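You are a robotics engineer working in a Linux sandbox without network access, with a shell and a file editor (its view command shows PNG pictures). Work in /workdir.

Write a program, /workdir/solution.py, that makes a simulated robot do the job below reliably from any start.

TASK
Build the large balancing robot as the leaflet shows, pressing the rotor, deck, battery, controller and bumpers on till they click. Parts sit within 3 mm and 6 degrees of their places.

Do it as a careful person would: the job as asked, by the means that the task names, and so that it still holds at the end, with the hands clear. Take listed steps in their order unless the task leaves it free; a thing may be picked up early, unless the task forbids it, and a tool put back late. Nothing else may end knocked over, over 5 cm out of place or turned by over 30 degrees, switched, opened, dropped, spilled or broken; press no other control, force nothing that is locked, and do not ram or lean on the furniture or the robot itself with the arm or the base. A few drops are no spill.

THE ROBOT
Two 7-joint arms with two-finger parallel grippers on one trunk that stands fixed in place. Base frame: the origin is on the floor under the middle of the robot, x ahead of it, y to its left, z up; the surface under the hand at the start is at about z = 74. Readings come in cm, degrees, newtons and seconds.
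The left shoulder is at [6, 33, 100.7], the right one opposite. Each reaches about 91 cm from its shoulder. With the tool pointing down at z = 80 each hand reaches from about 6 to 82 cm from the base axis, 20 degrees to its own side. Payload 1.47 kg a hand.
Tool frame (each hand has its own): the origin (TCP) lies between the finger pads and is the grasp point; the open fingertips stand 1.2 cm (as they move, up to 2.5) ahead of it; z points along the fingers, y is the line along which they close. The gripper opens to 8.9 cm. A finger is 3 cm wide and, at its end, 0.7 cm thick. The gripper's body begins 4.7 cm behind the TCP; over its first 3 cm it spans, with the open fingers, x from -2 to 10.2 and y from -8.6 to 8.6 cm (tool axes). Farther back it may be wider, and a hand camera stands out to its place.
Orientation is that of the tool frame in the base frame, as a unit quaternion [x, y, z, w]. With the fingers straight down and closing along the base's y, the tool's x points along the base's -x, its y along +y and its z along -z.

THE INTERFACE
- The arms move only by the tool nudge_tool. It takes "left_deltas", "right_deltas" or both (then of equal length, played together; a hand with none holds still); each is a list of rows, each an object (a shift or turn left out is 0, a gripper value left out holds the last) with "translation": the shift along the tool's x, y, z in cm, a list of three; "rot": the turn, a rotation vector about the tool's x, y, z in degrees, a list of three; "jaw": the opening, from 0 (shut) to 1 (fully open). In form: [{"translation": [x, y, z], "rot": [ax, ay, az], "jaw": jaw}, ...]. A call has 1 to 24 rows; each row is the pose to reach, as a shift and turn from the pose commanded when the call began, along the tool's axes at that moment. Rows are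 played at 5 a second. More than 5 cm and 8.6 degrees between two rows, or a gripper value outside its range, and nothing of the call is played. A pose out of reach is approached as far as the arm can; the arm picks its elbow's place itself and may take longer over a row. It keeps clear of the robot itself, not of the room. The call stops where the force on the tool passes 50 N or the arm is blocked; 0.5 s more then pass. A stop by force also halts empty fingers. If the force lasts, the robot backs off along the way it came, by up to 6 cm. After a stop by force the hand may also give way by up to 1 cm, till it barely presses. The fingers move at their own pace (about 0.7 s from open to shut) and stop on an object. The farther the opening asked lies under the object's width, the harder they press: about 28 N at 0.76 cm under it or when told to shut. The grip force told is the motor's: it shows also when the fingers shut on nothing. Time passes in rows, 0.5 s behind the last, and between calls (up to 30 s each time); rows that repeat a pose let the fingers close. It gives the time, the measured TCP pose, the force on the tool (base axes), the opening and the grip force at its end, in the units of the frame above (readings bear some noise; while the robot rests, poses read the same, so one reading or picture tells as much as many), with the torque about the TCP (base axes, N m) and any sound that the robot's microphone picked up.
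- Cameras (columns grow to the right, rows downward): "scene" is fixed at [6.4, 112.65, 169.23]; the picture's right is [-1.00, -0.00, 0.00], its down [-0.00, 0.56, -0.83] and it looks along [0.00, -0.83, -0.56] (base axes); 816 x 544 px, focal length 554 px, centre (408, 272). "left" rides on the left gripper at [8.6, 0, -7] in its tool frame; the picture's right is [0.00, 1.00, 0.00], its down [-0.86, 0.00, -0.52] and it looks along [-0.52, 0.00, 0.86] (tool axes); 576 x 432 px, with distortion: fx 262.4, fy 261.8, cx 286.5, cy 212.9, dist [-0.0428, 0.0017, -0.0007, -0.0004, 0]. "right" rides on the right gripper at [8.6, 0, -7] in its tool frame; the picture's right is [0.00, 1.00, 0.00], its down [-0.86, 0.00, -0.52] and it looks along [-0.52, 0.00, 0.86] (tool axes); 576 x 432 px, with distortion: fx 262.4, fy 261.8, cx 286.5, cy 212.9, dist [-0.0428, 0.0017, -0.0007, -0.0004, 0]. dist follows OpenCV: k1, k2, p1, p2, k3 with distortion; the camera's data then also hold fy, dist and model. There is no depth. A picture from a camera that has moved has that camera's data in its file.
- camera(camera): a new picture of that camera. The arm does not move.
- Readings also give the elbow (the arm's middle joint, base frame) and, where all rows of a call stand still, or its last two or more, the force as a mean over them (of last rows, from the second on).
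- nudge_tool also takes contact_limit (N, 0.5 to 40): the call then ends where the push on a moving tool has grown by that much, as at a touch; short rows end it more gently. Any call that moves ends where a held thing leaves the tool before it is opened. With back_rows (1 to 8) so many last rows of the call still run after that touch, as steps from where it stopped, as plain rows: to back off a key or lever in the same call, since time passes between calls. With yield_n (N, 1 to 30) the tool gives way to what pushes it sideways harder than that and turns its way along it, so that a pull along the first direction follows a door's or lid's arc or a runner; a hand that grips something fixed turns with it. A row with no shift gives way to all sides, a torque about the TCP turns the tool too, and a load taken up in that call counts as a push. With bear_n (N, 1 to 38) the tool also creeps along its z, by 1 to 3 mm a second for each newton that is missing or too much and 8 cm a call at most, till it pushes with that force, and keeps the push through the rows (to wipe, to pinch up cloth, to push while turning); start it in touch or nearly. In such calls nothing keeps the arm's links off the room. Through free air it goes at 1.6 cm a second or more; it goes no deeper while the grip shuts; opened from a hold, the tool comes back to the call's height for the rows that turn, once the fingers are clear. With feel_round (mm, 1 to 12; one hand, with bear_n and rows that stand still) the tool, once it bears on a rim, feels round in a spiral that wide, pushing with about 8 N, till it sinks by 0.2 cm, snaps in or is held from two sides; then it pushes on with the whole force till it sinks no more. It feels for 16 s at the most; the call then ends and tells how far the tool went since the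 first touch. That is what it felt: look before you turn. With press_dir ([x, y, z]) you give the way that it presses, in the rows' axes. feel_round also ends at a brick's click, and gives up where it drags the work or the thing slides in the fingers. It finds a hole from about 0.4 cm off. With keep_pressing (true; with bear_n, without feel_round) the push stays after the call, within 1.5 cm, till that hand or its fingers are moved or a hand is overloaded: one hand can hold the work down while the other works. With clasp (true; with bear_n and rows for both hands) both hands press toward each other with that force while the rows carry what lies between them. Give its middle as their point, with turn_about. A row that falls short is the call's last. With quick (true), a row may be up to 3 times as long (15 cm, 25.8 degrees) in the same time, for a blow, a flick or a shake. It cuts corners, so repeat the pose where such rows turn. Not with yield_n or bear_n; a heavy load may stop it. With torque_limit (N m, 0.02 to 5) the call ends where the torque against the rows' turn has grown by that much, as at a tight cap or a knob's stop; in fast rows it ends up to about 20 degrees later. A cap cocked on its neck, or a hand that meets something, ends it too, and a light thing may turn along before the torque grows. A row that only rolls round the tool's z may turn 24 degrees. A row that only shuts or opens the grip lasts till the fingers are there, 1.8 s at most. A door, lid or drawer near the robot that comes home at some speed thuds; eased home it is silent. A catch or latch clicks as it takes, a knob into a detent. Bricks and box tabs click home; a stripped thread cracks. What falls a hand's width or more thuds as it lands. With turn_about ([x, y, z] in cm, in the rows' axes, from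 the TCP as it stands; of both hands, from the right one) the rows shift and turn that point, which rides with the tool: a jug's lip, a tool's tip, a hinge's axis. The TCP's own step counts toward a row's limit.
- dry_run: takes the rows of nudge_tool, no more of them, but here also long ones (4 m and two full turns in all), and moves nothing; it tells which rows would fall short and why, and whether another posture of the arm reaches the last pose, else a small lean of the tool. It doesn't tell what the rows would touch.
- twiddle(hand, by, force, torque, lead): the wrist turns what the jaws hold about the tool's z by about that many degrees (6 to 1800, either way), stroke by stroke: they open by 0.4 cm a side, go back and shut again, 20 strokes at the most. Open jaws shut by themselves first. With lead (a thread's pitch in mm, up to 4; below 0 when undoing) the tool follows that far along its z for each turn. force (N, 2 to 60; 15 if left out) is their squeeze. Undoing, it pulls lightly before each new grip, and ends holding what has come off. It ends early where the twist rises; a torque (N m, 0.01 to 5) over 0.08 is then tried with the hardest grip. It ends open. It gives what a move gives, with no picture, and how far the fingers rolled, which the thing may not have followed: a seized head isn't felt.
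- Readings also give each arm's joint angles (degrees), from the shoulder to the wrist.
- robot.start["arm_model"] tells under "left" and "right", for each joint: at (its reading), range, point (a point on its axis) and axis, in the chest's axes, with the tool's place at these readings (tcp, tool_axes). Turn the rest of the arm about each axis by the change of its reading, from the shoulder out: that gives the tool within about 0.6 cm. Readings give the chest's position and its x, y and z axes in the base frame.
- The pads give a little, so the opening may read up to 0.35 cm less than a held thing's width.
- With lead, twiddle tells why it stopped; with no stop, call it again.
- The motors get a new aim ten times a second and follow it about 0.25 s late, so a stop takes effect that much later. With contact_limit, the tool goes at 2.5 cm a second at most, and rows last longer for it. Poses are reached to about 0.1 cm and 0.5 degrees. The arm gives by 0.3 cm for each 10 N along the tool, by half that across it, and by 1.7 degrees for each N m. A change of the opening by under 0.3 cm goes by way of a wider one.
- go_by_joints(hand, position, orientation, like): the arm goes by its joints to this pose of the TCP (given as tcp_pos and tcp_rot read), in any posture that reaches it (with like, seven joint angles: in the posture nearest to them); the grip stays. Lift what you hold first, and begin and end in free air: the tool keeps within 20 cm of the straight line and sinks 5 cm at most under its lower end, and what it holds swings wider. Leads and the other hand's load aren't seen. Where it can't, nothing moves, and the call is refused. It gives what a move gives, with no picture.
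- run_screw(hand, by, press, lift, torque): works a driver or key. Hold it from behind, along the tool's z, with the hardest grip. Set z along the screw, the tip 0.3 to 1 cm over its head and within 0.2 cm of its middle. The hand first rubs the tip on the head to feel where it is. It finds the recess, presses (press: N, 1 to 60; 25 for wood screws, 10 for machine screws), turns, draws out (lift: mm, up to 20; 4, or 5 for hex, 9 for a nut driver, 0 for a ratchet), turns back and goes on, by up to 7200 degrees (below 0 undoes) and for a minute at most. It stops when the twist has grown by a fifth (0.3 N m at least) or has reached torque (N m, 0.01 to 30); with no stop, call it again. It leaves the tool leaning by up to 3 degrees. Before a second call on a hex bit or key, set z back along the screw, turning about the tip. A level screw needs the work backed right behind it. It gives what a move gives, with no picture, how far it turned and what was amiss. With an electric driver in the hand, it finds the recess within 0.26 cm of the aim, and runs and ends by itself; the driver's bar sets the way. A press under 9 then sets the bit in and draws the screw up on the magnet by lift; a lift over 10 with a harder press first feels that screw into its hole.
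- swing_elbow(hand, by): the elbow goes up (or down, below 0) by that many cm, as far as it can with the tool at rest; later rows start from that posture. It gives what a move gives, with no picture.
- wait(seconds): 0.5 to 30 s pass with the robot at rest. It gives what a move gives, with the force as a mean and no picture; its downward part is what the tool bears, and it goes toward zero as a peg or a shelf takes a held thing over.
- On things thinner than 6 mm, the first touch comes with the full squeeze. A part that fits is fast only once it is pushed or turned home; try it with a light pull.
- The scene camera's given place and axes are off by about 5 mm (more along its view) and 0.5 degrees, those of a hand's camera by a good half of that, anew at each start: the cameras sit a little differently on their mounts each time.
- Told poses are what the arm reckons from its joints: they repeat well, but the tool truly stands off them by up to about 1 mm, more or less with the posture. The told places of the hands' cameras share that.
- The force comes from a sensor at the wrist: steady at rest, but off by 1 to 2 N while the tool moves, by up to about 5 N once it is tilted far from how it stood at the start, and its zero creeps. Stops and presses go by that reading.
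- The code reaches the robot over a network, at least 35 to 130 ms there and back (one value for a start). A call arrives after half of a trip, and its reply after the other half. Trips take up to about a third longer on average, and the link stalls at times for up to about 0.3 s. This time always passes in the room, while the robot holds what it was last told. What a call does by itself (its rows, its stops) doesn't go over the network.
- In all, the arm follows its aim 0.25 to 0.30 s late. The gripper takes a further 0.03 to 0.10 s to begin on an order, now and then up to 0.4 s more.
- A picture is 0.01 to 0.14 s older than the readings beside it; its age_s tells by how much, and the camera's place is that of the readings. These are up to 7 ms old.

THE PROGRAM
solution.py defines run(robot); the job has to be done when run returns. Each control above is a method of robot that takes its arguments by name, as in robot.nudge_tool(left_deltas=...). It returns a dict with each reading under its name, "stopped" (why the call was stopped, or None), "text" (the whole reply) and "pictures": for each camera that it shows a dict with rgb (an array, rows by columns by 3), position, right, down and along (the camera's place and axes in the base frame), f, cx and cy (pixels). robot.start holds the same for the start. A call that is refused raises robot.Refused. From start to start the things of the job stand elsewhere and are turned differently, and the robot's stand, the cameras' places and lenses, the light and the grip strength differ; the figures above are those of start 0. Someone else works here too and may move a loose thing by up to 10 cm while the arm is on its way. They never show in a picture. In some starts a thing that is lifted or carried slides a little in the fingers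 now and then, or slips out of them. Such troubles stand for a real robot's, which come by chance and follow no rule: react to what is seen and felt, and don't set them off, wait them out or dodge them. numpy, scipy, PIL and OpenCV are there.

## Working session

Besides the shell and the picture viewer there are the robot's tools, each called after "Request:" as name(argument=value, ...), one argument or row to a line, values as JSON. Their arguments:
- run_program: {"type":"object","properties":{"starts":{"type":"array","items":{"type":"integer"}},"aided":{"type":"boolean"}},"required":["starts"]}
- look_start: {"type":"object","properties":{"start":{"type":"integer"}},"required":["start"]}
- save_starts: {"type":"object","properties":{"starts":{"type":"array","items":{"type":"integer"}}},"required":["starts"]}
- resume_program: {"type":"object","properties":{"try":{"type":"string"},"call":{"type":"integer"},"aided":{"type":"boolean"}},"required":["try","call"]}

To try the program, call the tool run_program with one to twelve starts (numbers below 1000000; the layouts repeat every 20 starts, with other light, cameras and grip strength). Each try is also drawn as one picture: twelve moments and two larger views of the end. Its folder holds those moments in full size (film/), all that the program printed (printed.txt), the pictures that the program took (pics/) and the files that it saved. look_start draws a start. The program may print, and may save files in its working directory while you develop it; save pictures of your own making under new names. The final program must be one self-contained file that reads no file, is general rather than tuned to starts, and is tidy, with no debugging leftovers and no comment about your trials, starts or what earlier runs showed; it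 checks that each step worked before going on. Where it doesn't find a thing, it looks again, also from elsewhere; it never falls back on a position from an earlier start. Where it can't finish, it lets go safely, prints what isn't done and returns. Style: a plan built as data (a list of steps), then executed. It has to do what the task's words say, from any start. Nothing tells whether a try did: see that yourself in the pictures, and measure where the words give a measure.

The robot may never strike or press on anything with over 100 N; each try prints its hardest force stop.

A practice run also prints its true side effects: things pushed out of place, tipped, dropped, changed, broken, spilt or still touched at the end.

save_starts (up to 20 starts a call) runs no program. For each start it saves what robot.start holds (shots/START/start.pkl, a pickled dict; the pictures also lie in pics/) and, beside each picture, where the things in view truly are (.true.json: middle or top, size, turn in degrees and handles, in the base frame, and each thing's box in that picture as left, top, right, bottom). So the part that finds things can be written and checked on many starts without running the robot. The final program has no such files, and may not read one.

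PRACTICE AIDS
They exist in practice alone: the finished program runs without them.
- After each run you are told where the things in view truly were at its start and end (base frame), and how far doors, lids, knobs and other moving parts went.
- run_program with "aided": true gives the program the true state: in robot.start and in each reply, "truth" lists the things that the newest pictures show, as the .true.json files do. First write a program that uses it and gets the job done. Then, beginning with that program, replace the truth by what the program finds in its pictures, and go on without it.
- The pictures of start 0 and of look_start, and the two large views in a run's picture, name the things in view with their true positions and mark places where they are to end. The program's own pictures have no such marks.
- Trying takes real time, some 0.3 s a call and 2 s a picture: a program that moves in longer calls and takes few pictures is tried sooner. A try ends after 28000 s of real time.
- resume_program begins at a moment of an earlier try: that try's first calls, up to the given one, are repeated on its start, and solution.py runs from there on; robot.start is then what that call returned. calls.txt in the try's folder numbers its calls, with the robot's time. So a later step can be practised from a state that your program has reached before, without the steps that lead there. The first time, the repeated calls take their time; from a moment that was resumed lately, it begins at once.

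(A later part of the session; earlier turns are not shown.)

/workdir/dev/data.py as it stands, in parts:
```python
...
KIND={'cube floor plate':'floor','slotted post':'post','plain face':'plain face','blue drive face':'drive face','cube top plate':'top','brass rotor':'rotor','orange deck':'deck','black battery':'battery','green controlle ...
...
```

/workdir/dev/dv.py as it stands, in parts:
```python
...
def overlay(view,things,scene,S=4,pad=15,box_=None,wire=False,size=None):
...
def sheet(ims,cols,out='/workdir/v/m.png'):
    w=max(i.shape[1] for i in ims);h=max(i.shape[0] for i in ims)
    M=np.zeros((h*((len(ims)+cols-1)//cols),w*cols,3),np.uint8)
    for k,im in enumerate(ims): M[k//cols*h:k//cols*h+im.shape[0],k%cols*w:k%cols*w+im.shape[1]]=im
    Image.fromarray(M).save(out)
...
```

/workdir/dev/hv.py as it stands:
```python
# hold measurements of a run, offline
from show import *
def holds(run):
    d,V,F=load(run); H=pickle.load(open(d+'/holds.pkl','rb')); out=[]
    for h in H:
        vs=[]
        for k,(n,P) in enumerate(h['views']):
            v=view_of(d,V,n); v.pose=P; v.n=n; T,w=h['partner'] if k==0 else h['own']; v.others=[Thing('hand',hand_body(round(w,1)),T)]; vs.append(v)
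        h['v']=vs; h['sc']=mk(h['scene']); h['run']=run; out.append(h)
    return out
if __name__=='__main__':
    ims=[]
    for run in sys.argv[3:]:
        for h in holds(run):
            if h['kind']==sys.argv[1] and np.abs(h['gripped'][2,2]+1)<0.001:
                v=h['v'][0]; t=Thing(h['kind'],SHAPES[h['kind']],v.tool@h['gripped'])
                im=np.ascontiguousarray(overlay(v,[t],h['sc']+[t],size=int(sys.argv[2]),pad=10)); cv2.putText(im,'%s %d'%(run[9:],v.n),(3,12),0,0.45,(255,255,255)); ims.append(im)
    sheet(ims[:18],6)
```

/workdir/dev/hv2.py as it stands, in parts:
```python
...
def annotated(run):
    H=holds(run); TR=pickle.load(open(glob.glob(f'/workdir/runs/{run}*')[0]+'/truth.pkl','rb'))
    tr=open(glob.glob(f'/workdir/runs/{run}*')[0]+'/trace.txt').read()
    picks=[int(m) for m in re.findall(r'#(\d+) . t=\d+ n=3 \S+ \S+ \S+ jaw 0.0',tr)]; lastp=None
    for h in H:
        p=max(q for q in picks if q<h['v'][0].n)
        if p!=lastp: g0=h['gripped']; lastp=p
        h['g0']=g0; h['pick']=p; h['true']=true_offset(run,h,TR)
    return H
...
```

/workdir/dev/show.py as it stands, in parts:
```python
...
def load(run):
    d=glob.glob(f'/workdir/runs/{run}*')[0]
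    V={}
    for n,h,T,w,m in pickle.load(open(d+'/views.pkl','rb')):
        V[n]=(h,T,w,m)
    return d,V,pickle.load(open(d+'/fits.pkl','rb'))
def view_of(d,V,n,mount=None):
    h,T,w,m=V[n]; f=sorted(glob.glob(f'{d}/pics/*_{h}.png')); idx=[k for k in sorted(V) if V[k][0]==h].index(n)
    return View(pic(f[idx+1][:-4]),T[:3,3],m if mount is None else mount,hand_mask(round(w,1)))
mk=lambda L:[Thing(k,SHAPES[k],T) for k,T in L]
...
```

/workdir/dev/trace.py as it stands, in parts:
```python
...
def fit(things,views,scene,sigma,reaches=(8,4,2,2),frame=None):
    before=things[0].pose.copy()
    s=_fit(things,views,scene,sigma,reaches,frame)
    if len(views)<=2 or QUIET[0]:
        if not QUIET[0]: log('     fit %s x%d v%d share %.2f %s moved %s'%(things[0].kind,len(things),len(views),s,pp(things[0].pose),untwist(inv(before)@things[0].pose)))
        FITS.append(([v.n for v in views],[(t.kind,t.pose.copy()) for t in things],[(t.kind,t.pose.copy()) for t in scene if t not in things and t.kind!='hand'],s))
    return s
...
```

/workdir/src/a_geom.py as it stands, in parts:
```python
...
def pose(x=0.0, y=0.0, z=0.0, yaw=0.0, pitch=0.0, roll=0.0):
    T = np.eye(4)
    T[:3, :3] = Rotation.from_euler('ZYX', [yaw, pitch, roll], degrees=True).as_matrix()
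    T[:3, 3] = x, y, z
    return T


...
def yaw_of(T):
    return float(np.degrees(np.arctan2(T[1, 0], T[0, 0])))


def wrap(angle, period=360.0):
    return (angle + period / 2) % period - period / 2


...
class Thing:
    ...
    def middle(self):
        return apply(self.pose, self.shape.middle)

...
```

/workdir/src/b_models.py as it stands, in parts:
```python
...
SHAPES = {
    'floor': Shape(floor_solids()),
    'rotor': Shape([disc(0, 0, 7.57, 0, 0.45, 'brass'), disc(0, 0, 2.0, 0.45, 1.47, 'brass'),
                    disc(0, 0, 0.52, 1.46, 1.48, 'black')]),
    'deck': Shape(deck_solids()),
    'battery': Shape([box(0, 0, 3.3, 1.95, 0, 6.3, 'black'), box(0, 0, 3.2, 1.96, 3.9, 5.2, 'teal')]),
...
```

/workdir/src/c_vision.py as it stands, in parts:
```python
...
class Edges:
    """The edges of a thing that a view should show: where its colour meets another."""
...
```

Request:
run_program(
  starts=[0],
  aided=true,
)

```text
start 0: the program ran to its end; ended at 105 s after 97 calls; force stops 0; side effects: none; picture: runs/018_start0/film.png
truly, at the start (base frame, cm): cube floor plate middle [53.2, 5.8, 81.5], turned -97.0 degrees; slotted post middle [43.0, 18.3, 81.4], turned -90.0 degrees; slotted post middle [47.6, 18.3, 81.4], turned -90.0 degrees; slotted post middle [52.2, 18.3, 81.4], turned -90.0 degrees; slotted post middle [56.8, 18.3, 81.4], turned -90.0 degrees; plain face middle [39.2, 33.2, 81.2], turned -65.0 degrees; plain face middle [44.2, 35.6, 81.2], turned -65.0 degrees; blue drive face middle [48.6, 37.6, 81.2], turned -65.0 degrees; blue drive face middle [53.7, 39.9, 81.2], turned -65.0 degrees; cube top plate middle [51.8, -17.3, 74.9], turned -178.0 degrees; brass rotor middle [35.2, -8.0, 74.7],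 turned 114.0 degrees; orange deck middle [30.6, -22.0, 74.8], turned -85.0 degrees; black battery middle [52.5, -41.7, 77.2], turned -174.0 degrees; green controller middle [34.7, -30.5, 75.0], turned -156.0 degrees; round bumper middle [42.4, -29.0, 74.7], turned 125.0 degrees; round bumper middle [67.6, -30.2, 74.7], turned 163.0 degrees
truly, at the end (base frame, cm): cube floor plate middle [53.2, 5.8, 81.5], turned -97.0 degrees; slotted post middle [43.0, 18.3, 81.4], turned -90.0 degrees; slotted post middle [47.6, 18.3, 81.4], turned -90.0 degrees; slotted post middle [52.2, 18.3, 81.4], turned -90.0 degrees; slotted post middle [56.8, 18.3, 81.4], turned -90.0 degrees; plain face middle [39.2, 33.2, 81.2], turned -65.0 degrees; plain face middle [44.2, 35.6, 81.2], turned -65.0 degrees; blue drive face middle [48.6, 37.6, 81.2], turned -65.0 degrees; blue drive face middle [53.7, 39.9, 81.2], turned -65.0 degrees; cube top plate middle [51.8, -17.3, 74.9], turned -178.0 degrees; brass rotor middle [35.2, -8.0, 74.7], turned 114.0 degrees; orange deck middle [30.6, -22.0, 74.8], turned -85.0 degrees; black battery middle [52.5, -41.7, 77.2], turned -174.0 degrees; green controller middle [34.7, -30.5, 75.0], turned -156.0 degrees; round bumper middle [42.4, -29.0, 74.7], turned 125.0 degrees; round bumper middle [67.6, -30.2, 74.7], turned 163.0 degrees
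```

```bash
cd /workdir; python - <<'E'
import json,numpy as np
from scipy.spatial.transform import Rotation as R
np.set_printoptions(precision=2,suppress=True,linewidth=200)
for tag,p,q,j in json.load(open('runs/018_start0/q.json')):
    r=R.from_quat(q); e=r.as_euler('ZYX',degrees=True); e[2]=(e[2])%360-180
    print('%-7s'%tag,np.array(p),e,np.array(q)*1000,j)
E
```

```text
still   [ 50.04   2.03 106.09] [-6.88 -0.1   0.24] [998. -60.   1.  -2.] [36.9, 12.0, -1.9, 86.7, 0.2, 81.3, 28.1]
still   [ 50.04   2.02 106.09] [-6.88 -0.1   0.24] [998. -60.   1.  -2.] [36.9, 12.0, -1.9, 86.7, 0.2, 81.3, 28.1]
still   [ 50.04   2.03 106.09] [-6.88 -0.1   0.24] [998. -60.   1.  -2.] [36.9, 12.0, -1.9, 86.7, 0.2, 81.3, 28.1]
still   [ 50.04   2.03 106.09] [-6.88 -0.1   0.24] [998. -60.   1.  -2.] [36.9, 12.0, -1.9, 86.7, 0.2, 81.3, 28.1]
still   [ 50.04   2.03 106.09] [-6.88 -0.1   0.24] [998. -60.   1.  -2.] [36.9, 12.0, -1.9, 86.7, 0.2, 81.3, 28.1]
still   [ 50.04   2.02 106.09] [-6.88 -0.1   0.24] [998. -60.   1.  -2.] [36.9, 12.0, -1.9, 86.7, 0.2, 81.3, 28.1]
x.02    [ 50.04   2.02 106.09] [-6.88 -0.1   0.24] [998. -60.   1.  -2.] [36.9, 12.0, -1.9, 86.7, 0.2, 81.3, 28.1]
x.02    [ 50.04   2.02 106.09] [-6.88 -0.1   0.24] [998. -60.   1.  -2.] [36.9, 12.0, -1.9, 86.7, 0.2, 81.3, 28.1]
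x.02    [ 50.04   2.02 106.09] [-6.88 -0.1   0.24] [998. -60.   1.  -2.] [36.9, 12.0, -1.9, 86.7, 0.2, 81.3, 28.1]
x.02    [ 50.04   2.02 106.09] [-6.88 -0.1   0.24] [998. -60.   1.  -2.] [36.9, 12.0, -1.9, 86.7, 0.2, 81.3, 28.1]
x.02    [ 50.17   2.02 105.96] [-6.88 -0.1   0.24] [998. -60.   1.  -2.] [36.8, 12.2, -1.9, 86.7, 0.2, 81.1, 28.0]
x.02    [ 50.16   2.01 105.97] [-6.88 -0.11  0.12] [998. -60.   1.  -1.] [36.8, 12.1, -1.9, 86.7, 0.2, 81.1, 28.0]
x.02    [ 50.16   2.01 105.96] [-6.88 -0.1   0.24] [998. -60.   1.  -2.] [36.8, 12.1, -1.9, 86.7, 0.2, 81.1, 28.0]
x.02    [ 50.16   2.01 105.97] [-6.88 -0.1   0.24] [998. -60.   1.  -2.] [36.8, 12.1, -1.9, 86.7, 0.2, 81.1, 28.0]
x.02    [ 50.16   2.01 105.97] [-6.88 -0.1   0.24] [998. -60.   1.  -2.] [36.8, 12.1, -1.9, 86.7, 0.2, 81.1, 28.0]
x.02    [ 50.28   2.01 105.97] [-6.88 -0.1   0.24] [998. -60.   1.  -2.] [36.8, 12.3, -1.9, 86.4, 0.2, 81.2, 27.9]
x.02    [ 50.28   2.   105.99] [-6.88 -0.1   0.24] [998. -60.   1.  -2.] [36.8, 12.3, -1.9, 86.4, 0.2, 81.2, 27.9]
x.02    [ 50.28   2.   105.99] [-6.88 -0.1   0.24] [998. -60.   1.  -2.] [36.8, 12.3, -1.9, 86.4, 0.2, 81.2, 27.9]
x.02    [ 50.28   2.   105.99] [-6.88 -0.1   0.24] [998. -60.   1.  -2.] [36.8, 12.3, -1.9, 86.4, 0.2, 81.2, 27.9]
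x.02    [ 50.28   2.   105.99] [-6.88 -0.1   0.24] [998. -60.   1.  -2.] [36.8, 12.3, -1.9, 86.4, 0.2, 81.2, 27.9]
x.04    [ 50.34   2.03 105.95] [-6.88 -0.1   0.24] [998. -60.   1.  -2.] [36.7, 12.5, -1.9, 86.2, 0.2, 81.3, 27.9]
x.04    [ 50.34   2.02 105.97] [-6.88 -0.1   0.24] [998. -60.   1.  -2.] [36.7, 12.5, -1.9, 86.2, 0.2, 81.3, 27.9]
x.04    [ 50.46   2.01 105.95] [-6.88 -0.1   0.24] [998. -60.   1.  -2.] [36.7, 12.7, -2.0, 86.0, 0.2, 81.3, 27.8]
x.04    [ 50.46   2.   105.97] [-6.88 -0.1   0.24] [998. -60.   1.  -2.] [36.7, 12.7, -2.0, 86.0, 0.2, 81.3, 27.8]
x.04    [ 50.46   2.   105.97] [-6.88 -0.1   0.24] [998. -60.   1.  -2.] [36.7, 12.7, -2.0, 86.0, 0.2, 81.3, 27.8]
x.04    [ 50.55   2.03 105.96] [-6.88 -0.1   0.24] [998. -60.   1.  -2.] [36.6, 12.9, -2.0, 85.7, 0.3, 81.4, 27.7]
x.04    [ 50.55   2.03 105.96] [-6.88 -0.1   0.24] [998. -60.   1.  -2.] [36.6, 12.8, -2.0, 85.8, 0.2, 81.4, 27.7]
x.04    [ 50.66   2.01 105.99] [-6.88 -0.1   0.24] [998. -60.   1.  -2.] [36.6, 13.0, -2.0, 85.5, 0.3, 81.5, 27.7]
x.04    [ 50.65   1.99 106.  ] [-6.88 -0.1   0.24] [998. -60.   1.  -2.] [36.6, 13.0, -2.0, 85.5, 0.3, 81.5, 27.7]
x.04    [ 50.72   2.01 105.99] [-6.88 -0.1   0.24] [998. -60.   1.  -2.] [36.5, 13.2, -2.0, 85.2, 0.3, 81.5, 27.6]
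y.07    [ 50.72   1.86 106.02] [-6.88 -0.1   0.24] [998. -60.   1.  -2.] [36.6, 13.3, -2.0, 85.0, 0.3, 81.6, 27.7]
y.07    [ 50.72   1.86 106.01] [-6.88 -0.1   0.24] [998. -60.   1.  -2.] [36.6, 13.3, -2.0, 85.0, 0.3, 81.6, 27.7]
y.07    [ 50.71   1.76 106.  ] [-6.88 -0.1   0.24] [998. -60.   1.  -2.] [36.7, 13.5, -1.9, 84.9, 0.3, 81.6, 27.8]
y.07    [ 50.62   1.65 106.  ] [-6.88 -0.1   0.24] [998. -60.   1.  -2.] [36.8, 13.4, -1.9, 84.9, 0.2, 81.6, 28.0]
y.07    [ 50.62   1.66 106.01] [-6.88 -0.1   0.24] [998. -60.   1.  -2.] [36.7, 13.4, -1.9, 84.9, 0.2, 81.6, 28.0]
y.07    [ 50.64   1.56 106.01] [-6.88 -0.1   0.24] [998. -60.   1.  -2.] [36.8, 13.5, -1.8, 84.8, 0.2, 81.7, 28.1]
y.07    [ 50.6    1.45 105.99] [-6.88 -0.1   0.24] [998. -60.   1.  -2.] [36.9, 13.7, -1.8, 84.6, 0.2, 81.7, 28.2]
y.07    [ 50.61   1.45 106.  ] [-6.88 -0.1   0.24] [998. -60.   1.  -2.] [36.9, 13.7, -1.8, 84.6, 0.2, 81.7, 28.2]
rx.1    [ 50.61   1.45 106.  ] [-6.88 -0.1   0.24] [998. -60.   1.  -2.] [36.9, 13.7, -1.8, 84.6, 0.2, 81.7, 28.2]
rx.1    [ 50.61   1.46 106.  ] [-6.88 -0.1   0.24] [998. -60.   1.  -2.] [36.9, 13.7, -1.8, 84.6, 0.2, 81.7, 28.2]
rx.1    [ 50.61   1.45 106.  ] [-6.88 -0.1   0.24] [998. -60.   1.  -2.] [36.9, 13.7, -1.8, 84.6, 0.2, 81.7, 28.2]
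rx.1    [ 50.61   1.45 106.  ] [-6.88 -0.1   0.24] [998. -60.   1.  -2.] [36.9, 13.7, -1.8, 84.6, 0.2, 81.7, 28.2]
rx.1    [ 50.63   1.4  106.01] [-6.88 -0.08  0.58] [998. -60.   1.  -5.] [37.0, 14.0, -1.8, 84.0, -0.2, 82.2, 28.4]
rx.1    [ 50.65   1.4  106.  ] [-6.88 -0.07  0.69] [998. -60.   1.  -6.] [37.0, 14.1, -1.7, 84.0, -0.2, 82.2, 28.4]
rx.1    [ 50.65   1.4  106.01] [-6.88 -0.08  0.58] [998. -60.   1.  -5.] [37.0, 14.0, -1.7, 84.0, -0.2, 82.2, 28.4]
rx.1    [ 50.65   1.4  106.  ] [-6.88 -0.07  0.69] [998. -60.   1.  -6.] [37.0, 14.0, -1.7, 84.0, -0.2, 82.2, 28.4]
rx.1    [ 50.65   1.4  106.  ] [-6.88 -0.07  0.69] [998. -60.   1.  -6.] [37.0, 14.1, -1.7, 84.0, -0.2, 82.2, 28.4]
rx.1    [ 50.65   1.38 106.  ] [-6.88 -0.05  1.15] [998. -60.   1. -10.] [37.2, 14.4, -1.7, 83.5, -0.6, 82.6, 28.7]
rx.1    [ 50.65   1.39 106.01] [-6.88 -0.05  1.15] [998. -60.   1. -10.] [37.2, 14.3, -1.7, 83.5, -0.6, 82.7, 28.7]
rx.1    [ 50.65   1.39 106.01] [-6.88 -0.05  1.15] [998. -60.   1. -10.] [37.2, 14.3, -1.7, 83.6, -0.6, 82.7, 28.7]
rx-.35  [ 50.65   1.39 106.01] [-6.88 -0.05  1.15] [998. -60.   1. -10.] [37.2, 14.3, -1.7, 83.5, -0.6, 82.7, 28.7]
rx-.35  [ 50.65   1.41 106.01] [-6.88 -0.07  0.69] [998. -60.   1.  -6.] [37.0, 14.0, -1.7, 84.0, -0.2, 82.2, 28.4]
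rx-.35  [ 50.65   1.42 106.02] [-6.88 -0.1   0.24] [998. -60.   1.  -2.] [36.9, 13.7, -1.7, 84.5, 0.2, 81.8, 28.2]
rx-.35  [ 50.66   1.41 106.04] [-6.88 -0.26 -0.44] [998. -60.   2.   4.] [36.7, 13.5, -1.7, 84.9, 0.6, 81.3, 28.0]
rx-.35  [ 50.64   1.43 106.01] [-6.88 -0.25 -0.33] [998. -60.   2.   3.] [36.7, 13.4, -1.7, 84.9, 0.6, 81.3, 28.0]
rx-.35  [ 50.64   1.43 106.  ] [-6.88 -0.17 -0.91] [998. -60.   1.   8.] [36.5, 13.2, -1.7, 85.4, 1.0, 80.8, 27.7]
rz.2    [ 50.64   1.44 106.01] [-6.88 -0.28 -0.79] [998. -60.   2.   7.] [36.5, 13.1, -1.7, 85.4, 1.0, 80.8, 27.7]
rz.2    [ 50.64   1.44 106.01] [-6.88 -0.28 -0.79] [998. -60.   2.   7.] [36.5, 13.2, -1.7, 85.4, 1.0, 80.8, 27.7]
rz.2    [ 50.64   1.44 106.01] [-7.34 -0.28 -0.79] [998. -64.   2.   7.] [36.5, 13.2, -1.7, 85.4, 1.0, 80.9, 27.2]
rz.2    [ 50.64   1.44 106.01] [-7.34 -0.28 -0.79] [998. -64.   2.   7.] [36.5, 13.2, -1.7, 85.4, 1.0, 80.9, 27.2]
rz.2    [ 50.64   1.43 106.01] [-7.91 -0.28 -0.78] [998. -69.   2.   7.] [36.4, 13.2, -1.6, 85.4, 1.0, 80.9, 26.7]
rz.2    [ 50.64   1.43 106.01] [-7.91 -0.28 -0.78] [998. -69.   2.   7.] [36.4, 13.2, -1.6, 85.4, 1.0, 80.9, 26.7]
rz.2    [ 50.64   1.43 106.01] [-7.91 -0.28 -0.78] [998. -69.   2.   7.] [36.4, 13.2, -1.6, 85.4, 1.0, 80.9, 26.7]
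rz.2    [ 50.64   1.43 106.01] [-8.37 -0.29 -0.78] [997. -73.   2.   7.] [36.4, 13.2, -1.6, 85.4, 1.0, 80.9, 26.2]
rz.4    [ 50.64   1.43 106.01] [-8.94 -0.29 -0.78] [997. -78.   2.   7.] [36.3, 13.2, -1.5, 85.4, 1.0, 80.9, 25.8]
rz.4    [ 50.64   1.43 106.01] [-8.94 -0.29 -0.78] [997. -78.   2.   7.] [36.3, 13.2, -1.5, 85.4, 1.0, 80.9, 25.7]
rz.4    [ 50.64   1.43 106.01] [-9.4  -0.29 -0.78] [997. -82.   2.   7.] [36.3, 13.2, -1.5, 85.4, 1.0, 80.9, 25.2]
rz.4    [ 50.65   1.43 106.01] [-9.87 -0.31 -0.89] [996. -86.   2.   8.] [36.2, 13.2, -1.4, 85.3, 1.0, 80.9, 24.7]
rz.4    [ 50.65   1.43 106.01] [-10.44  -0.31  -0.89] [996. -91.   2.   8.] [36.2, 13.2, -1.4, 85.3, 1.0, 80.9, 24.3]
rz.4    [ 50.65   1.43 106.01] [-10.91  -0.32  -0.89] [995. -95.   2.   8.] [36.1, 13.2, -1.3, 85.3, 1.0, 80.9, 23.8]
still   [ 53.06  -3.03 106.01] [-36.62   0.22  -0.07] [ 949. -314.   -2.    0.] [35.7, 24.8, 2.5, 68.7, -0.9, 86.6, 1.3]
still   [ 53.06  -3.03 106.01] [-36.62   0.22  -0.07] [ 949. -314.   -2.    0.] [35.7, 24.8, 2.5, 68.7, -0.9, 86.6, 1.3]
still   [ 53.06  -3.03 106.01] [-36.62   0.22  -0.07] [ 949. -314.   -2.    0.] [35.7, 24.8, 2.5, 68.7, -0.9, 86.6, 1.3]
z1      [ 53.05  -3.02 105.06] [-36.62   0.11  -0.04] [ 949. -314.   -1.    0.] [35.6, 24.5, 2.5, 70.9, -0.9, 84.8, 1.3]
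z1      [ 53.03  -3.02 104.08] [-36.62   0.22  -0.07] [ 949. -314.   -2.    0.] [35.5, 24.2, 2.5, 72.9, -0.9, 83.1, 1.3]
z1      [ 53.03  -3.01 103.01] [-36.62   0.22  -0.07] [ 949. -314.   -2.    0.] [35.5, 24.0, 2.6, 75.0, -0.9, 81.3, 1.3]
z1      [ 53.04  -3.03 102.01] [-36.62   0.22  -0.07] [ 949. -314.   -2.    0.] [35.4, 23.8, 2.6, 76.8, -0.9, 79.6, 1.3]
z1      [ 53.08  -3.04 100.98] [-36.62   0.22  -0.07] [ 949. -314.   -2.    0.] [35.4, 23.8, 2.7, 78.4, -1.0, 78.0, 1.4]
z1      [ 53.08  -3.06 100.01] [-36.62   0.22  -0.07] [ 949. -314.   -2.    0.] [35.3, 23.9, 2.7, 80.0, -1.0, 76.3, 1.4]
z1      [53.08 -3.04 98.99] [-36.62   0.22  -0.07] [ 949. -314.   -2.    0.] [35.3, 24.0, 2.7, 81.5, -1.0, 74.8, 1.4]
z1      [53.02 -3.05 98.01] [-36.62   0.22  -0.07] [ 949. -314.   -2.    0.] [35.3, 24.0, 2.8, 83.1, -1.0, 73.1, 1.4]
z1      [53.01 -3.05 97.  ] [-36.62   0.22  -0.07] [ 949. -314.   -2.    0.] [35.2, 24.2, 2.8, 84.4, -1.1, 71.6, 1.5]
z1      [53.02 -3.05 96.03] [-36.62   0.22  -0.07] [ 949. -314.   -2.    0.] [35.2, 24.4, 2.8, 85.7, -1.1, 70.1, 1.5]
up      [ 53.02  -3.01 106.  ] [-36.72   0.11  -0.04] [ 949. -315.   -1.    0.] [35.1, 24.7, 3.3, 68.9, -1.2, 86.5, 1.5]
still   [ 53.01  -3.   106.  ] [-36.73   0.22  -0.07] [ 949. -315.   -2.    0.] [35.1, 24.7, 3.2, 68.9, -1.2, 86.5, 1.5]
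still   [ 53.02  -3.   106.  ] [-36.73   0.22  -0.07] [ 949. -315.   -2.    0.] [35.1, 24.7, 3.2, 68.9, -1.2, 86.5, 1.5]
still   [ 53.01  -3.   106.  ] [-36.73   0.22  -0.07] [ 949. -315.   -2.    0.] [35.1, 24.7, 3.2, 68.9, -1.2, 86.5, 1.5]
down    [53.   -3.05 95.95] [-36.62   0.22  -0.07] [ 949. -314.   -2.    0.] [34.6, 24.5, 3.5, 85.7, -1.4, 70.0, 1.7]
still   [53.   -3.06 96.  ] [-36.62   0.11  -0.04] [ 949. -314.   -1.    0.] [34.6, 24.4, 3.5, 85.7, -1.4, 70.0, 1.7]
still   [53.   -3.06 95.99] [-36.62   0.22  -0.07] [ 949. -314.   -2.    0.] [34.6, 24.4, 3.5, 85.7, -1.4, 70.0, 1.7]
still   [53.   -3.06 96.  ] [-36.62   0.22  -0.07] [ 949. -314.   -2.    0.] [34.6, 24.4, 3.5, 85.7, -1.4, 70.0, 1.7]
wait    [53.   -3.06 96.  ] [-36.62   0.22  -0.07] [ 949. -314.   -2.    0.] [34.6, 24.4, 3.5, 85.7, -1.4, 70.0, 1.7]
wait    [53.   -3.06 96.  ] [-36.62   0.22  -0.07] [ 949. -314.   -2.    0.] [34.6, 24.4, 3.5, 85.7, -1.4, 70.0, 1.7]
wait    [53.   -3.06 96.  ] [-36.62   0.22  -0.07] [ 949. -314.   -2.    0.] [34.6, 24.4, 3.5, 85.7, -1.4, 70.0, 1.7]
```

```bash
cd /workdir; cd dev; cat > t15.py <<'E'
from show import *
from data import KIND
for run in sys.argv[1:]:
    d,V,F=load(run); TR=dict(pickle.load(open(d+'/truth.pkl','rb')))
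    for ns,th,sc,s in F:
        if th[0][0]!='floor' or len(th)<9 or len(th)>13 or len(ns)!=1: continue
        n=ns[0]; v=view_of(d,V,n); th,sc=mk(th),mk(sc); fl=th[0]
        row=[]
        for p in [t for t in th if t.kind=='post']:
            tr=replace(p); sh=fit([tr],[v],[t for t in th+sc if t is not p]+[tr],(0.04,0.04,0.05,0.1,0.1,10),(3,2,2),pose(*p.middle()))
            L=[x for x in TR.get(n,[]) if KIND.get(x['name'])=='post' and np.linalg.norm(x['centre']-p.middle())<1]
            ty=wrap(L[0]['yaw']-yaw_of(fl.pose),90) if L else np.nan
            row.append('%5.1f/%5.1f (%.2f %3d)'%(wrap(yaw_of(tr.pose)-yaw_of(fl.pose),90),ty,sh,len(Edges(v,tr,[t for t in th+sc if t is not p]))))
        print(n,V[n][0][0],len(th),' | '.join(row))
E
python - <<'E'
import pickle
TR=pickle.load(open('/workdir/runs/017_start3/truth.pkl','rb')); print(TR[40][1][0])
E
```

```text
{'name': 'cube floor plate', 'centre': [63.1, 0.9, 81.5], 'size': [15.2, 15.2, 15.0], 'yaw': -100.0, 'tilt': 0, 'foot_top_z': [74.0, 89.0]}
```

```bash
cd /workdir/dev; sed -i "s/ty=wrap(L\[0\]\['yaw'\]-yaw_of(fl.pose),90)/ty=wrap(L[0]['yaw']-yaw_of(fl.pose),90)/" t15.py; python t15.py 017_start3 017_start0 017_start13
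```

```text
281 l 9   0.4/  0.0 (0.96 158) |   1.0/  0.0 (0.62 159) |   4.0/  0.0 (0.99 112) |  -2.7/  0.0 (0.97 176)
295 l 9   3.2/ -0.0 (0.92 108) |   0.4/ -0.0 (0.92  29) |  -8.1/ -0.0 (0.93  88) |   2.2/ -0.0 (1.00  25)
296 r 9  -2.1/  0.2 (0.98  42) |  -4.0/  0.2 (0.97  85) |  -2.2/  0.2 (0.97  94) |  -1.9/  0.2 (0.98  59)
298 l 9   2.3/  0.0 (0.94 162) |  -0.2/  0.0 (0.98  27) |  -6.1/  0.0 (0.94  86) |   1.5/  0.0 (0.89  24)
299 r 9  -1.3/  0.2 (0.98  22) |  -4.5/  0.2 (0.97  83) |  -1.9/  0.2 (0.99  93) |  -2.1/  0.2 (0.98  58)
307 l 10   0.8/ -0.0 (0.85 149) |  -0.5/ -1.0 (0.92  61) |  -5.3/ -0.0 (0.95 172) |   0.4/ -1.0 (0.87  74)
339 l 10   1.7/ -0.1 (0.97  36) |  -1.2/ -1.1 (0.59  32) |   6.9/ -0.1 (0.92  92) |  -3.3/ -1.1 (0.93  78)
340 r 10   2.0/  0.2 (0.97  83) |  -1.2/ -0.8 (1.00 112) |  -0.4/  0.2 (0.95 160) |  -2.0/ -0.8 (0.98 245)
342 l 10   1.9/ -0.0 (0.99  66) |  -1.8/ -1.0 (0.70  28) |   3.9/ -0.0 (0.93  91) |  -3.3/ -1.0 (0.95 131)
343 r 10   2.1/  0.2 (0.95  81) |  -1.2/ -0.8 (0.99 111) |  -0.9/  0.2 (0.96 155) |  -2.2/ -0.8 (0.98 269)
350 l 11   0.3/ -1.1 (0.97  71) |  -6.0/ -4.1 (0.52  40) |   4.4/ -0.1 (0.96 178) |  -2.7/ -1.1 (0.87 108)
365 l 11  -3.4/ -1.1 (0.85  89) |  -4.7/ -4.1 (0.85 115) |  -1.7/ -0.1 (0.99  36) |  -0.0/ -1.1 (0.84  29)
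366 r 11   3.9/ -0.9 (0.99  59) |  -3.2/ -3.9 (0.92  94) |   2.8/  0.1 (0.96  84) |   1.5/ -0.9 (0.93  52)
369 l 11  -2.5/ -1.0 (0.91 167) |  -4.3/ -4.0 (0.91 139) |  -2.2/ -0.0 (0.99  53) |  -0.6/ -1.0 (0.89  37)
370 r 11   2.3/ -0.8 (0.99  42) |  -3.1/ -3.8 (0.93  94) |   3.1/  0.2 (0.94  74) |   1.5/ -0.8 (0.92  53)
378 l 12  -1.6/ -1.1 (0.92 140) |  -4.5/ -4.1 (0.93 191) |   0.5/ -0.1 (0.97  64) |  -1.9/ -4.1 (0.76  47)
393 l 12  -1.6/ -1.2 (0.81  30) |  -4.0/ -4.2 (0.83 112) |  -0.1/ -0.2 (0.98  22) |  -2.9/ -4.2 (0.51  93)
394 r 12  -2.0/ -0.9 (0.95  55) |  -5.7/ -3.9 (0.94 187) |   1.2/  0.1 (1.00 170) |  -4.3/ -3.9 (0.94 169)
396 l 12  -1.8/ -1.1 (0.86  31) |  -4.1/ -4.1 (0.90 113) |   1.2/ -0.1 (1.00  59) |  -3.0/ -4.1 (0.54 187)
397 r 12  -2.1/ -0.9 (0.96  53) |  -6.5/ -3.9 (0.93 186) |   1.2/  0.1 (1.00 166) |  -4.5/ -3.9 (0.92 169)
406 l 13  -2.0/ -2.2 (0.85  47) |  -3.4/ -4.2 (0.77 109) |   1.4/ -0.2 (0.90  67) |  -1.5/ -4.2 (0.45 188)
419 r 13  -0.0/ -2.1 (0.00   0) |  -4.6/ -4.1 (0.15 148) |  -0.0/ -0.1 (0.00   0) |   3.3/ -4.1 (0.34  55)
422 r 13  -0.0/ -2.1 (0.00  23) |   0.2/ -4.1 (0.00  61) |  -0.0/ -0.1 (0.00   7) |  -0.0/ -4.1 (0.00   3)
216 l 9  -0.3/ -0.4 (0.99 168) |   0.4/  0.6 (0.63 161) |   3.1/  0.6 (0.98  36) |  -0.4/  0.6 (0.98 178)
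230 l 9   2.6/ -0.6 (0.95  89) |  -0.1/  0.4 (0.98  26) |  -4.8/  0.4 (0.95  88) |   1.5/  0.4 (0.99  35)
231 r 9  -1.8/ -0.3 (0.99  45) |  -3.4/  0.7 (0.93  87) |   1.2/  0.7 (0.81  96) |  -0.6/  0.7 (0.99  82)
233 l 9   1.6/ -0.6 (0.92 177) |  -0.2/  0.4 (0.97  27) |  -2.2/  0.4 (0.97  87) |   0.7/  0.4 (1.00  61)
234 r 9  -1.4/ -0.3 (0.95  21) |  -3.2/  0.7 (0.92  84) |   2.4/  0.7 (0.72  45) |  -0.5/  0.7 (0.99  81)
242 l 10   3.7/ -0.5 (0.82 204) |  -0.1/  0.5 (0.94  46) |  -1.6/  0.5 (0.99 160) |   0.8/  0.5 (0.99  77)
274 l 10  -0.2/ -0.5 (0.68  16) |  -1.2/  0.5 (0.50  30) |   3.0/  0.5 (0.95  82) |  -1.5/  0.5 (0.95  72)
275 r 10   0.6/ -0.3 (0.93  88) |  -2.8/  0.7 (0.95  39) |  -1.1/  0.7 (0.88 168) |  -0.5/  0.7 (0.84 143)
278 l 10   0.0/ -0.5 (0.00   1) |  -1.2/  0.5 (0.66  28) |   1.1/  0.5 (0.98  84) |  -0.9/  0.5 (0.97 144)
279 r 10   0.7/ -0.3 (0.92  84) |  -2.9/  0.7 (0.95  38) |  -1.1/  0.7 (0.90 170) |  -0.5/  0.7 (0.82 143)
287 l 11   1.2/ -0.5 (0.99  64) |   1.7/  0.5 (0.35  39) |  -0.2/  0.5 (0.96 160) |  -0.5/  0.5 (0.96 127)
302 l 11  -2.3/ -0.6 (0.94  91) |   0.8/  0.4 (0.92  67) |  -1.1/  0.4 (0.96  39) |   1.1/  0.4 (0.67  32)
303 r 11   1.0/ -0.4 (0.95  59) |  -3.5/  0.6 (0.92  79) |   1.7/  0.6 (0.97  77) |  -1.1/  0.6 (0.90  46)
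306 l 11  -0.7/ -0.6 (0.94  84) |   1.3/  0.4 (0.92 125) |  -0.5/  0.4 (1.00  47) |   1.4/  0.4 (0.65  30)
307 r 11   1.7/ -0.4 (0.88  38) |   0.2/  0.6 (0.90 139) |   2.7/  0.6 (0.97  73) |  -0.6/  0.6 (0.91  45)
314 l 12   0.5/ -0.6 (0.92 128) |   1.5/  0.4 (0.86 121) |  -0.2/ -0.6 (0.99  74) |   2.6/ -0.6 (0.53  58)
329 l 12  -0.8/ -0.6 (0.74  29) |  -1.6/  0.4 (0.74  65) |  -0.2/ -0.6 (0.95  42) |  -0.9/ -0.6 (0.63  94)
330 r 12  -1.3/ -0.3 (0.93  52) |  -2.6/  0.7 (0.96 182) |  -0.4/ -0.3 (0.99  84) |  -0.1/ -0.3 (0.93 163)
332 l 12  -1.2/ -0.6 (0.81  29) |  -0.1/  0.4 (0.73 217) |  -1.6/ -0.6 (0.97  62) |   0.0/ -0.6 (0.66 191)
333 r 12  -1.3/ -0.3 (0.93  49) |  -2.4/  0.7 (0.96 181) |  -0.4/ -0.3 (0.99  84) |  -0.1/ -0.3 (0.94 163)
340 l 13  -1.2/ -0.6 (0.88  44) |   2.1/  0.4 (0.86 197) |  -0.5/ -0.6 (0.99  91) |   1.4/ -0.6 (0.56 169)
353 r 13  -0.0/ -0.4 (0.00   1) |   0.0/  0.6 (0.00   0) |   0.7/ -0.4 (0.91  93) |   5.4/ -0.4 (0.35  59)
355 r 13  -0.0/ -0.3 (0.00   0) |   0.0/  0.7 (0.00   0) |  -0.1/ -0.3 (0.91  85) |  -0.0/ -0.3 (0.00   5)
223 l 9  -5.4/  0.1 (0.98  47) |  -0.3/  0.1 (0.87 152) |  -0.2/  0.1 (0.93 159) |   2.6/  0.1 (0.93 175)
237 l 9   1.7/ -0.1 (0.98 139) |  -0.2/ -0.1 (0.91  25) |   1.4/ -0.1 (0.93  87) |  -6.6/ -0.1 (0.93  92)
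238 r 9   7.0/ -0.2 (0.96  84) |   4.1/ -0.2 (0.93  59) |   5.8/ -0.2 (0.83  70) |   5.2/ -0.2 (0.93  54)
241 l 9   2.1/ -0.0 (0.98  59) |  -0.2/ -0.0 (0.86  28) |   1.5/ -0.0 (0.97 176) |  -4.3/ -0.0 (0.96  91)
242 r 9   7.7/ -0.1 (0.96  81) |   3.7/ -0.1 (0.94  56) |   5.9/ -0.1 (0.83  70) |   5.5/ -0.1 (0.99  30)
249 l 10   2.0/  2.9 (0.94  75) |  -1.5/ -2.1 (0.84  62) |   0.4/ -0.1 (0.97 170) |  -3.4/ -0.1 (0.98 169)
281 l 10   4.3/  2.9 (0.85  88) |   0.3/ -2.1 (0.97  37) |  -0.2/ -0.1 (0.91  30) |   2.9/ -0.1 (0.96  87)
282 r 10  -3.9/  2.9 (0.93  42) |  -4.7/ -2.1 (0.94 142) |  -6.0/ -0.1 (0.96  86) |  -6.4/ -0.1 (0.96  58)
284 l 10   3.2/  3.0 (0.71  86) |   0.4/ -2.0 (0.99  60) |  -0.0/ -0.0 (0.98  28) |   3.1/ -0.0 (0.91 178)
285 r 10  -3.5/  2.9 (0.94  44) |  -4.7/ -2.1 (0.95 141) |  -6.7/ -0.1 (0.96  86) |  -6.6/ -0.1 (0.95  36)
292 l 11  -0.1/  3.0 (0.68 166) |  -0.1/ -1.0 (0.59  85) |   0.6/  1.0 (0.95  53) |   1.3/  0.0 (0.94 168)
307 l 11   3.6/  2.9 (0.62  48) |  -1.2/ -1.1 (0.28  95) |  -1.0/  0.9 (0.75  89) |  -0.7/ -0.1 (0.96  28)
308 r 11   2.3/  2.5 (0.96  43) |  -0.9/ -1.5 (0.91 167) |  -1.7/  0.5 (0.92 184) |  -4.5/ -0.5 (0.98  90)
310 l 11   3.1/  2.9 (0.73  65) |  -0.7/ -1.1 (0.35 175) |  -0.9/  0.9 (0.67 170) |  -0.0/ -0.1 (0.99  28)
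311 r 11   2.2/  2.5 (0.91  41) |  -0.7/ -1.5 (0.87 167) |  -0.9/  0.5 (0.92 184) |  -4.4/ -0.5 (0.99  88)
320 l 12   0.4/  0.8 (0.81  95) |  -0.4/ -1.2 (0.34 131) |   0.7/  0.8 (0.80 174) |   0.1/ -0.2 (0.97  61)
335 l 12  -2.1/  1.1 (0.61  92) |  -1.6/ -0.9 (0.85  66) |  -2.3/  1.1 (0.50  30) |   0.4/  0.1 (0.98  42)
336 r 12   0.4/  0.9 (0.96 181) |  -1.0/ -1.1 (0.98 241) |  -2.2/  0.9 (0.93  61) |   1.3/ -0.1 (0.87 104)
338 l 12  -1.6/  1.1 (0.65  92) |  -0.8/ -0.9 (0.89 142) |  -2.1/  1.1 (0.58  28) |   0.4/  0.1 (0.99  61)
339 r 12   0.4/  1.0 (0.95 180) |  -0.8/ -1.0 (0.97 241) |  -1.9/  1.0 (0.92  58) |   1.5/ -0.0 (0.87 101)
345 l 13  -0.4/  1.0 (0.63 171) |  -0.8/ -1.0 (0.85 121) |  -0.9/  1.0 (0.48  42) |   0.2/  1.0 (0.97 101)
358 r 13   3.4/  0.9 (0.73 178) |   0.0/ -1.1 (0.00  40) |  -0.3/  0.9 (0.98 222) |   2.3/  0.9 (0.98  26)
361 r 13  10.8/  1.0 (0.56  85) |   0.0/ -1.0 (0.00   0) |  -0.0/  1.0 (0.00   5) |   0.0/  1.0 (0.00   4)
```

```bash
cd /workdir; for s in 3 0 13; do echo == $s; sed -n '/MOVE drive face/,/MOVE top/p' runs/017_start$s/trace.txt | grep "MOVE\|hold\|fit floor" | grep -v "x1[0-3] v1 share.*XX" | awk '/MOVE/{print $3,$4,$5} /hold/{print}' | cut -c1-150; done
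```

```text
== 3
drive face left
     hold True 3.4s shares [0.86 0.86]  vs gripped [ 0.09  0.03  0.11 -0.01 -0.04  0.18] foot [0.08 0.04 0.11]
     hold True 3.8s shares [0.85 0.85]  vs gripped [ 0.09  0.03  0.12 -0.05 -0.18  0.3 ] foot [0.05 0.04 0.12]
drive face left
     hold True 0.3s shares [0.91 0.91]  vs gripped [0.05 0.02 0.05 0.74 0.05 0.19] foot [ 0.06 -0.14  0.05]
     hold True 0.4s shares [0.92 0.92]  vs gripped [0.   0.04 0.08 0.64 0.17 0.03] foot [ 0.04 -0.1   0.08]
plain face left
     hold True 3.6s shares [0.51 0.51]  vs gripped [-0.28  0.04  0.11 -0.1   0.    0.14] foot [-0.28  0.06  0.11]
     hold True 3.6s shares [0.73 0.73]  vs gripped [-0.27  0.03  0.1   0.01 -0.09  0.22] foot [-0.29  0.03  0.1 ]
plain face left
     hold False 2.8s shares [0.19 0.3 ]  vs gripped [-0.  0. -0.  0.  0.  0.] foot [0. 0. 0.]
     hold True 3.2s shares [0.5  0.58]  vs gripped [-0.24  0.04  0.08 -0.06 -0.14  0.12] foot [-0.27  0.05  0.08]
top right from
== 0
drive face left
     hold True 0.2s shares [0.92 0.92]  vs gripped [ 0.03  0.04  0.05  0.08 -0.06 -0.52] foot [0.02 0.02 0.05]
     hold True 0.3s shares [0.91 0.91]  vs gripped [ 0.05  0.02  0.07  0.07 -0.2  -0.23] foot [0.01 0.01 0.07]
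drive face left
     hold True 0.3s shares [0.91 0.91]  vs gripped [ 0.34  0.02  0.08  0.34  0.11 -0.18] foot [ 0.36 -0.05  0.08]
     hold True 3.4s shares [0.89 0.89]  vs gripped [ 0.34  0.02  0.14  0.31  0.12 -0.15] foot [ 0.37 -0.05  0.14]
plain face left
     hold True 3.4s shares [0.62 0.71]  vs gripped [-0.22  0.03  0.17  0.12 -0.11 -0.31] foot [-0.24  0.01  0.17]
     hold True 3.6s shares [0.84 0.84]  vs gripped [-0.25 -0.    0.23  0.09  0.06 -0.02] foot [-0.24 -0.02  0.23]
plain face left
     hold False 3.3s shares [0.25 0.27]  vs gripped [ 0. -0.  0.  0.  0.  0.] foot [0. 0. 0.]
     hold True 3.9s shares [0.59 0.6 ]  vs gripped [-0.28  0.03  0.05 -0.19  0.26 -0.51] foot [-0.23  0.07  0.05]
top right from
== 13
drive face left
     hold True 3.8s shares [0.83 0.83]  vs gripped [-0.05 -0.01  0.15 -0.28  0.09  0.67] foot [-0.03  0.05  0.15]
     hold True 4.0s shares [0.84 0.84]  vs gripped [-0.06  0.07  0.1   0.03  0.24 -0.03] foot [-0.01  0.06  0.1 ]
drive face left
     hold True 2.6s shares [0.79 0.79]  vs gripped [-0.06  0.07  0.06  0.48  0.25 -0.32] foot [-0.   -0.03  0.06]
     hold True 3.5s shares [0.8 0.8]  vs gripped [-0.01  0.11  0.04  0.57  0.1  -0.58] foot [ 0.01 -0.02  0.04]
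plain face left
     hold False 3.3s shares [0.25 0.3 ]  vs gripped [ 0. -0. -0.  0.  0.  0.] foot [0. 0. 0.]
     hold True 3.4s shares [0.53 0.53]  vs gripped [-0.37  0.06  0.05  0.59  0.34 -0.04] foot [-0.3  -0.06  0.05]
plain face left
     hold True 3.0s shares [0.53 0.53]  vs gripped [-0.29  0.05  0.18  0.43 -0.29  0.01] foot [-0.34 -0.03  0.17]
     hold True 3.1s shares [0.67 0.67]  vs gripped [-0.3   0.05  0.13  0.4  -0.15 -0.03] foot [-0.32 -0.02  0.13]
top right from
```

```bash
cd /workdir/dev; python - <<'E'
from hv import *
H=[h for h in holds('017_start3') if 'face' in h['kind']]
ims=[]
for h in H[3:4]+H[5:6]:
    for v in h['v']:
        t=Thing(h['kind'],SHAPES[h['kind']],h['v'][0].tool@h['gripped'])
        fit([t],h['v'],h['sc']+[t],(0.4,0.05,0.4,0.05,4,0.1),(4,2,2),h['v'][0].tool)
        im=np.ascontiguousarray(overlay(v,[t],h['sc']+[t],size=480,pad=10)); cv2.putText(im,'%d'%(v.n),(3,12),0,0.45,(255,255,255)); ims.append(im)
sheet(ims,2)
E
```

```text
(no output)
```

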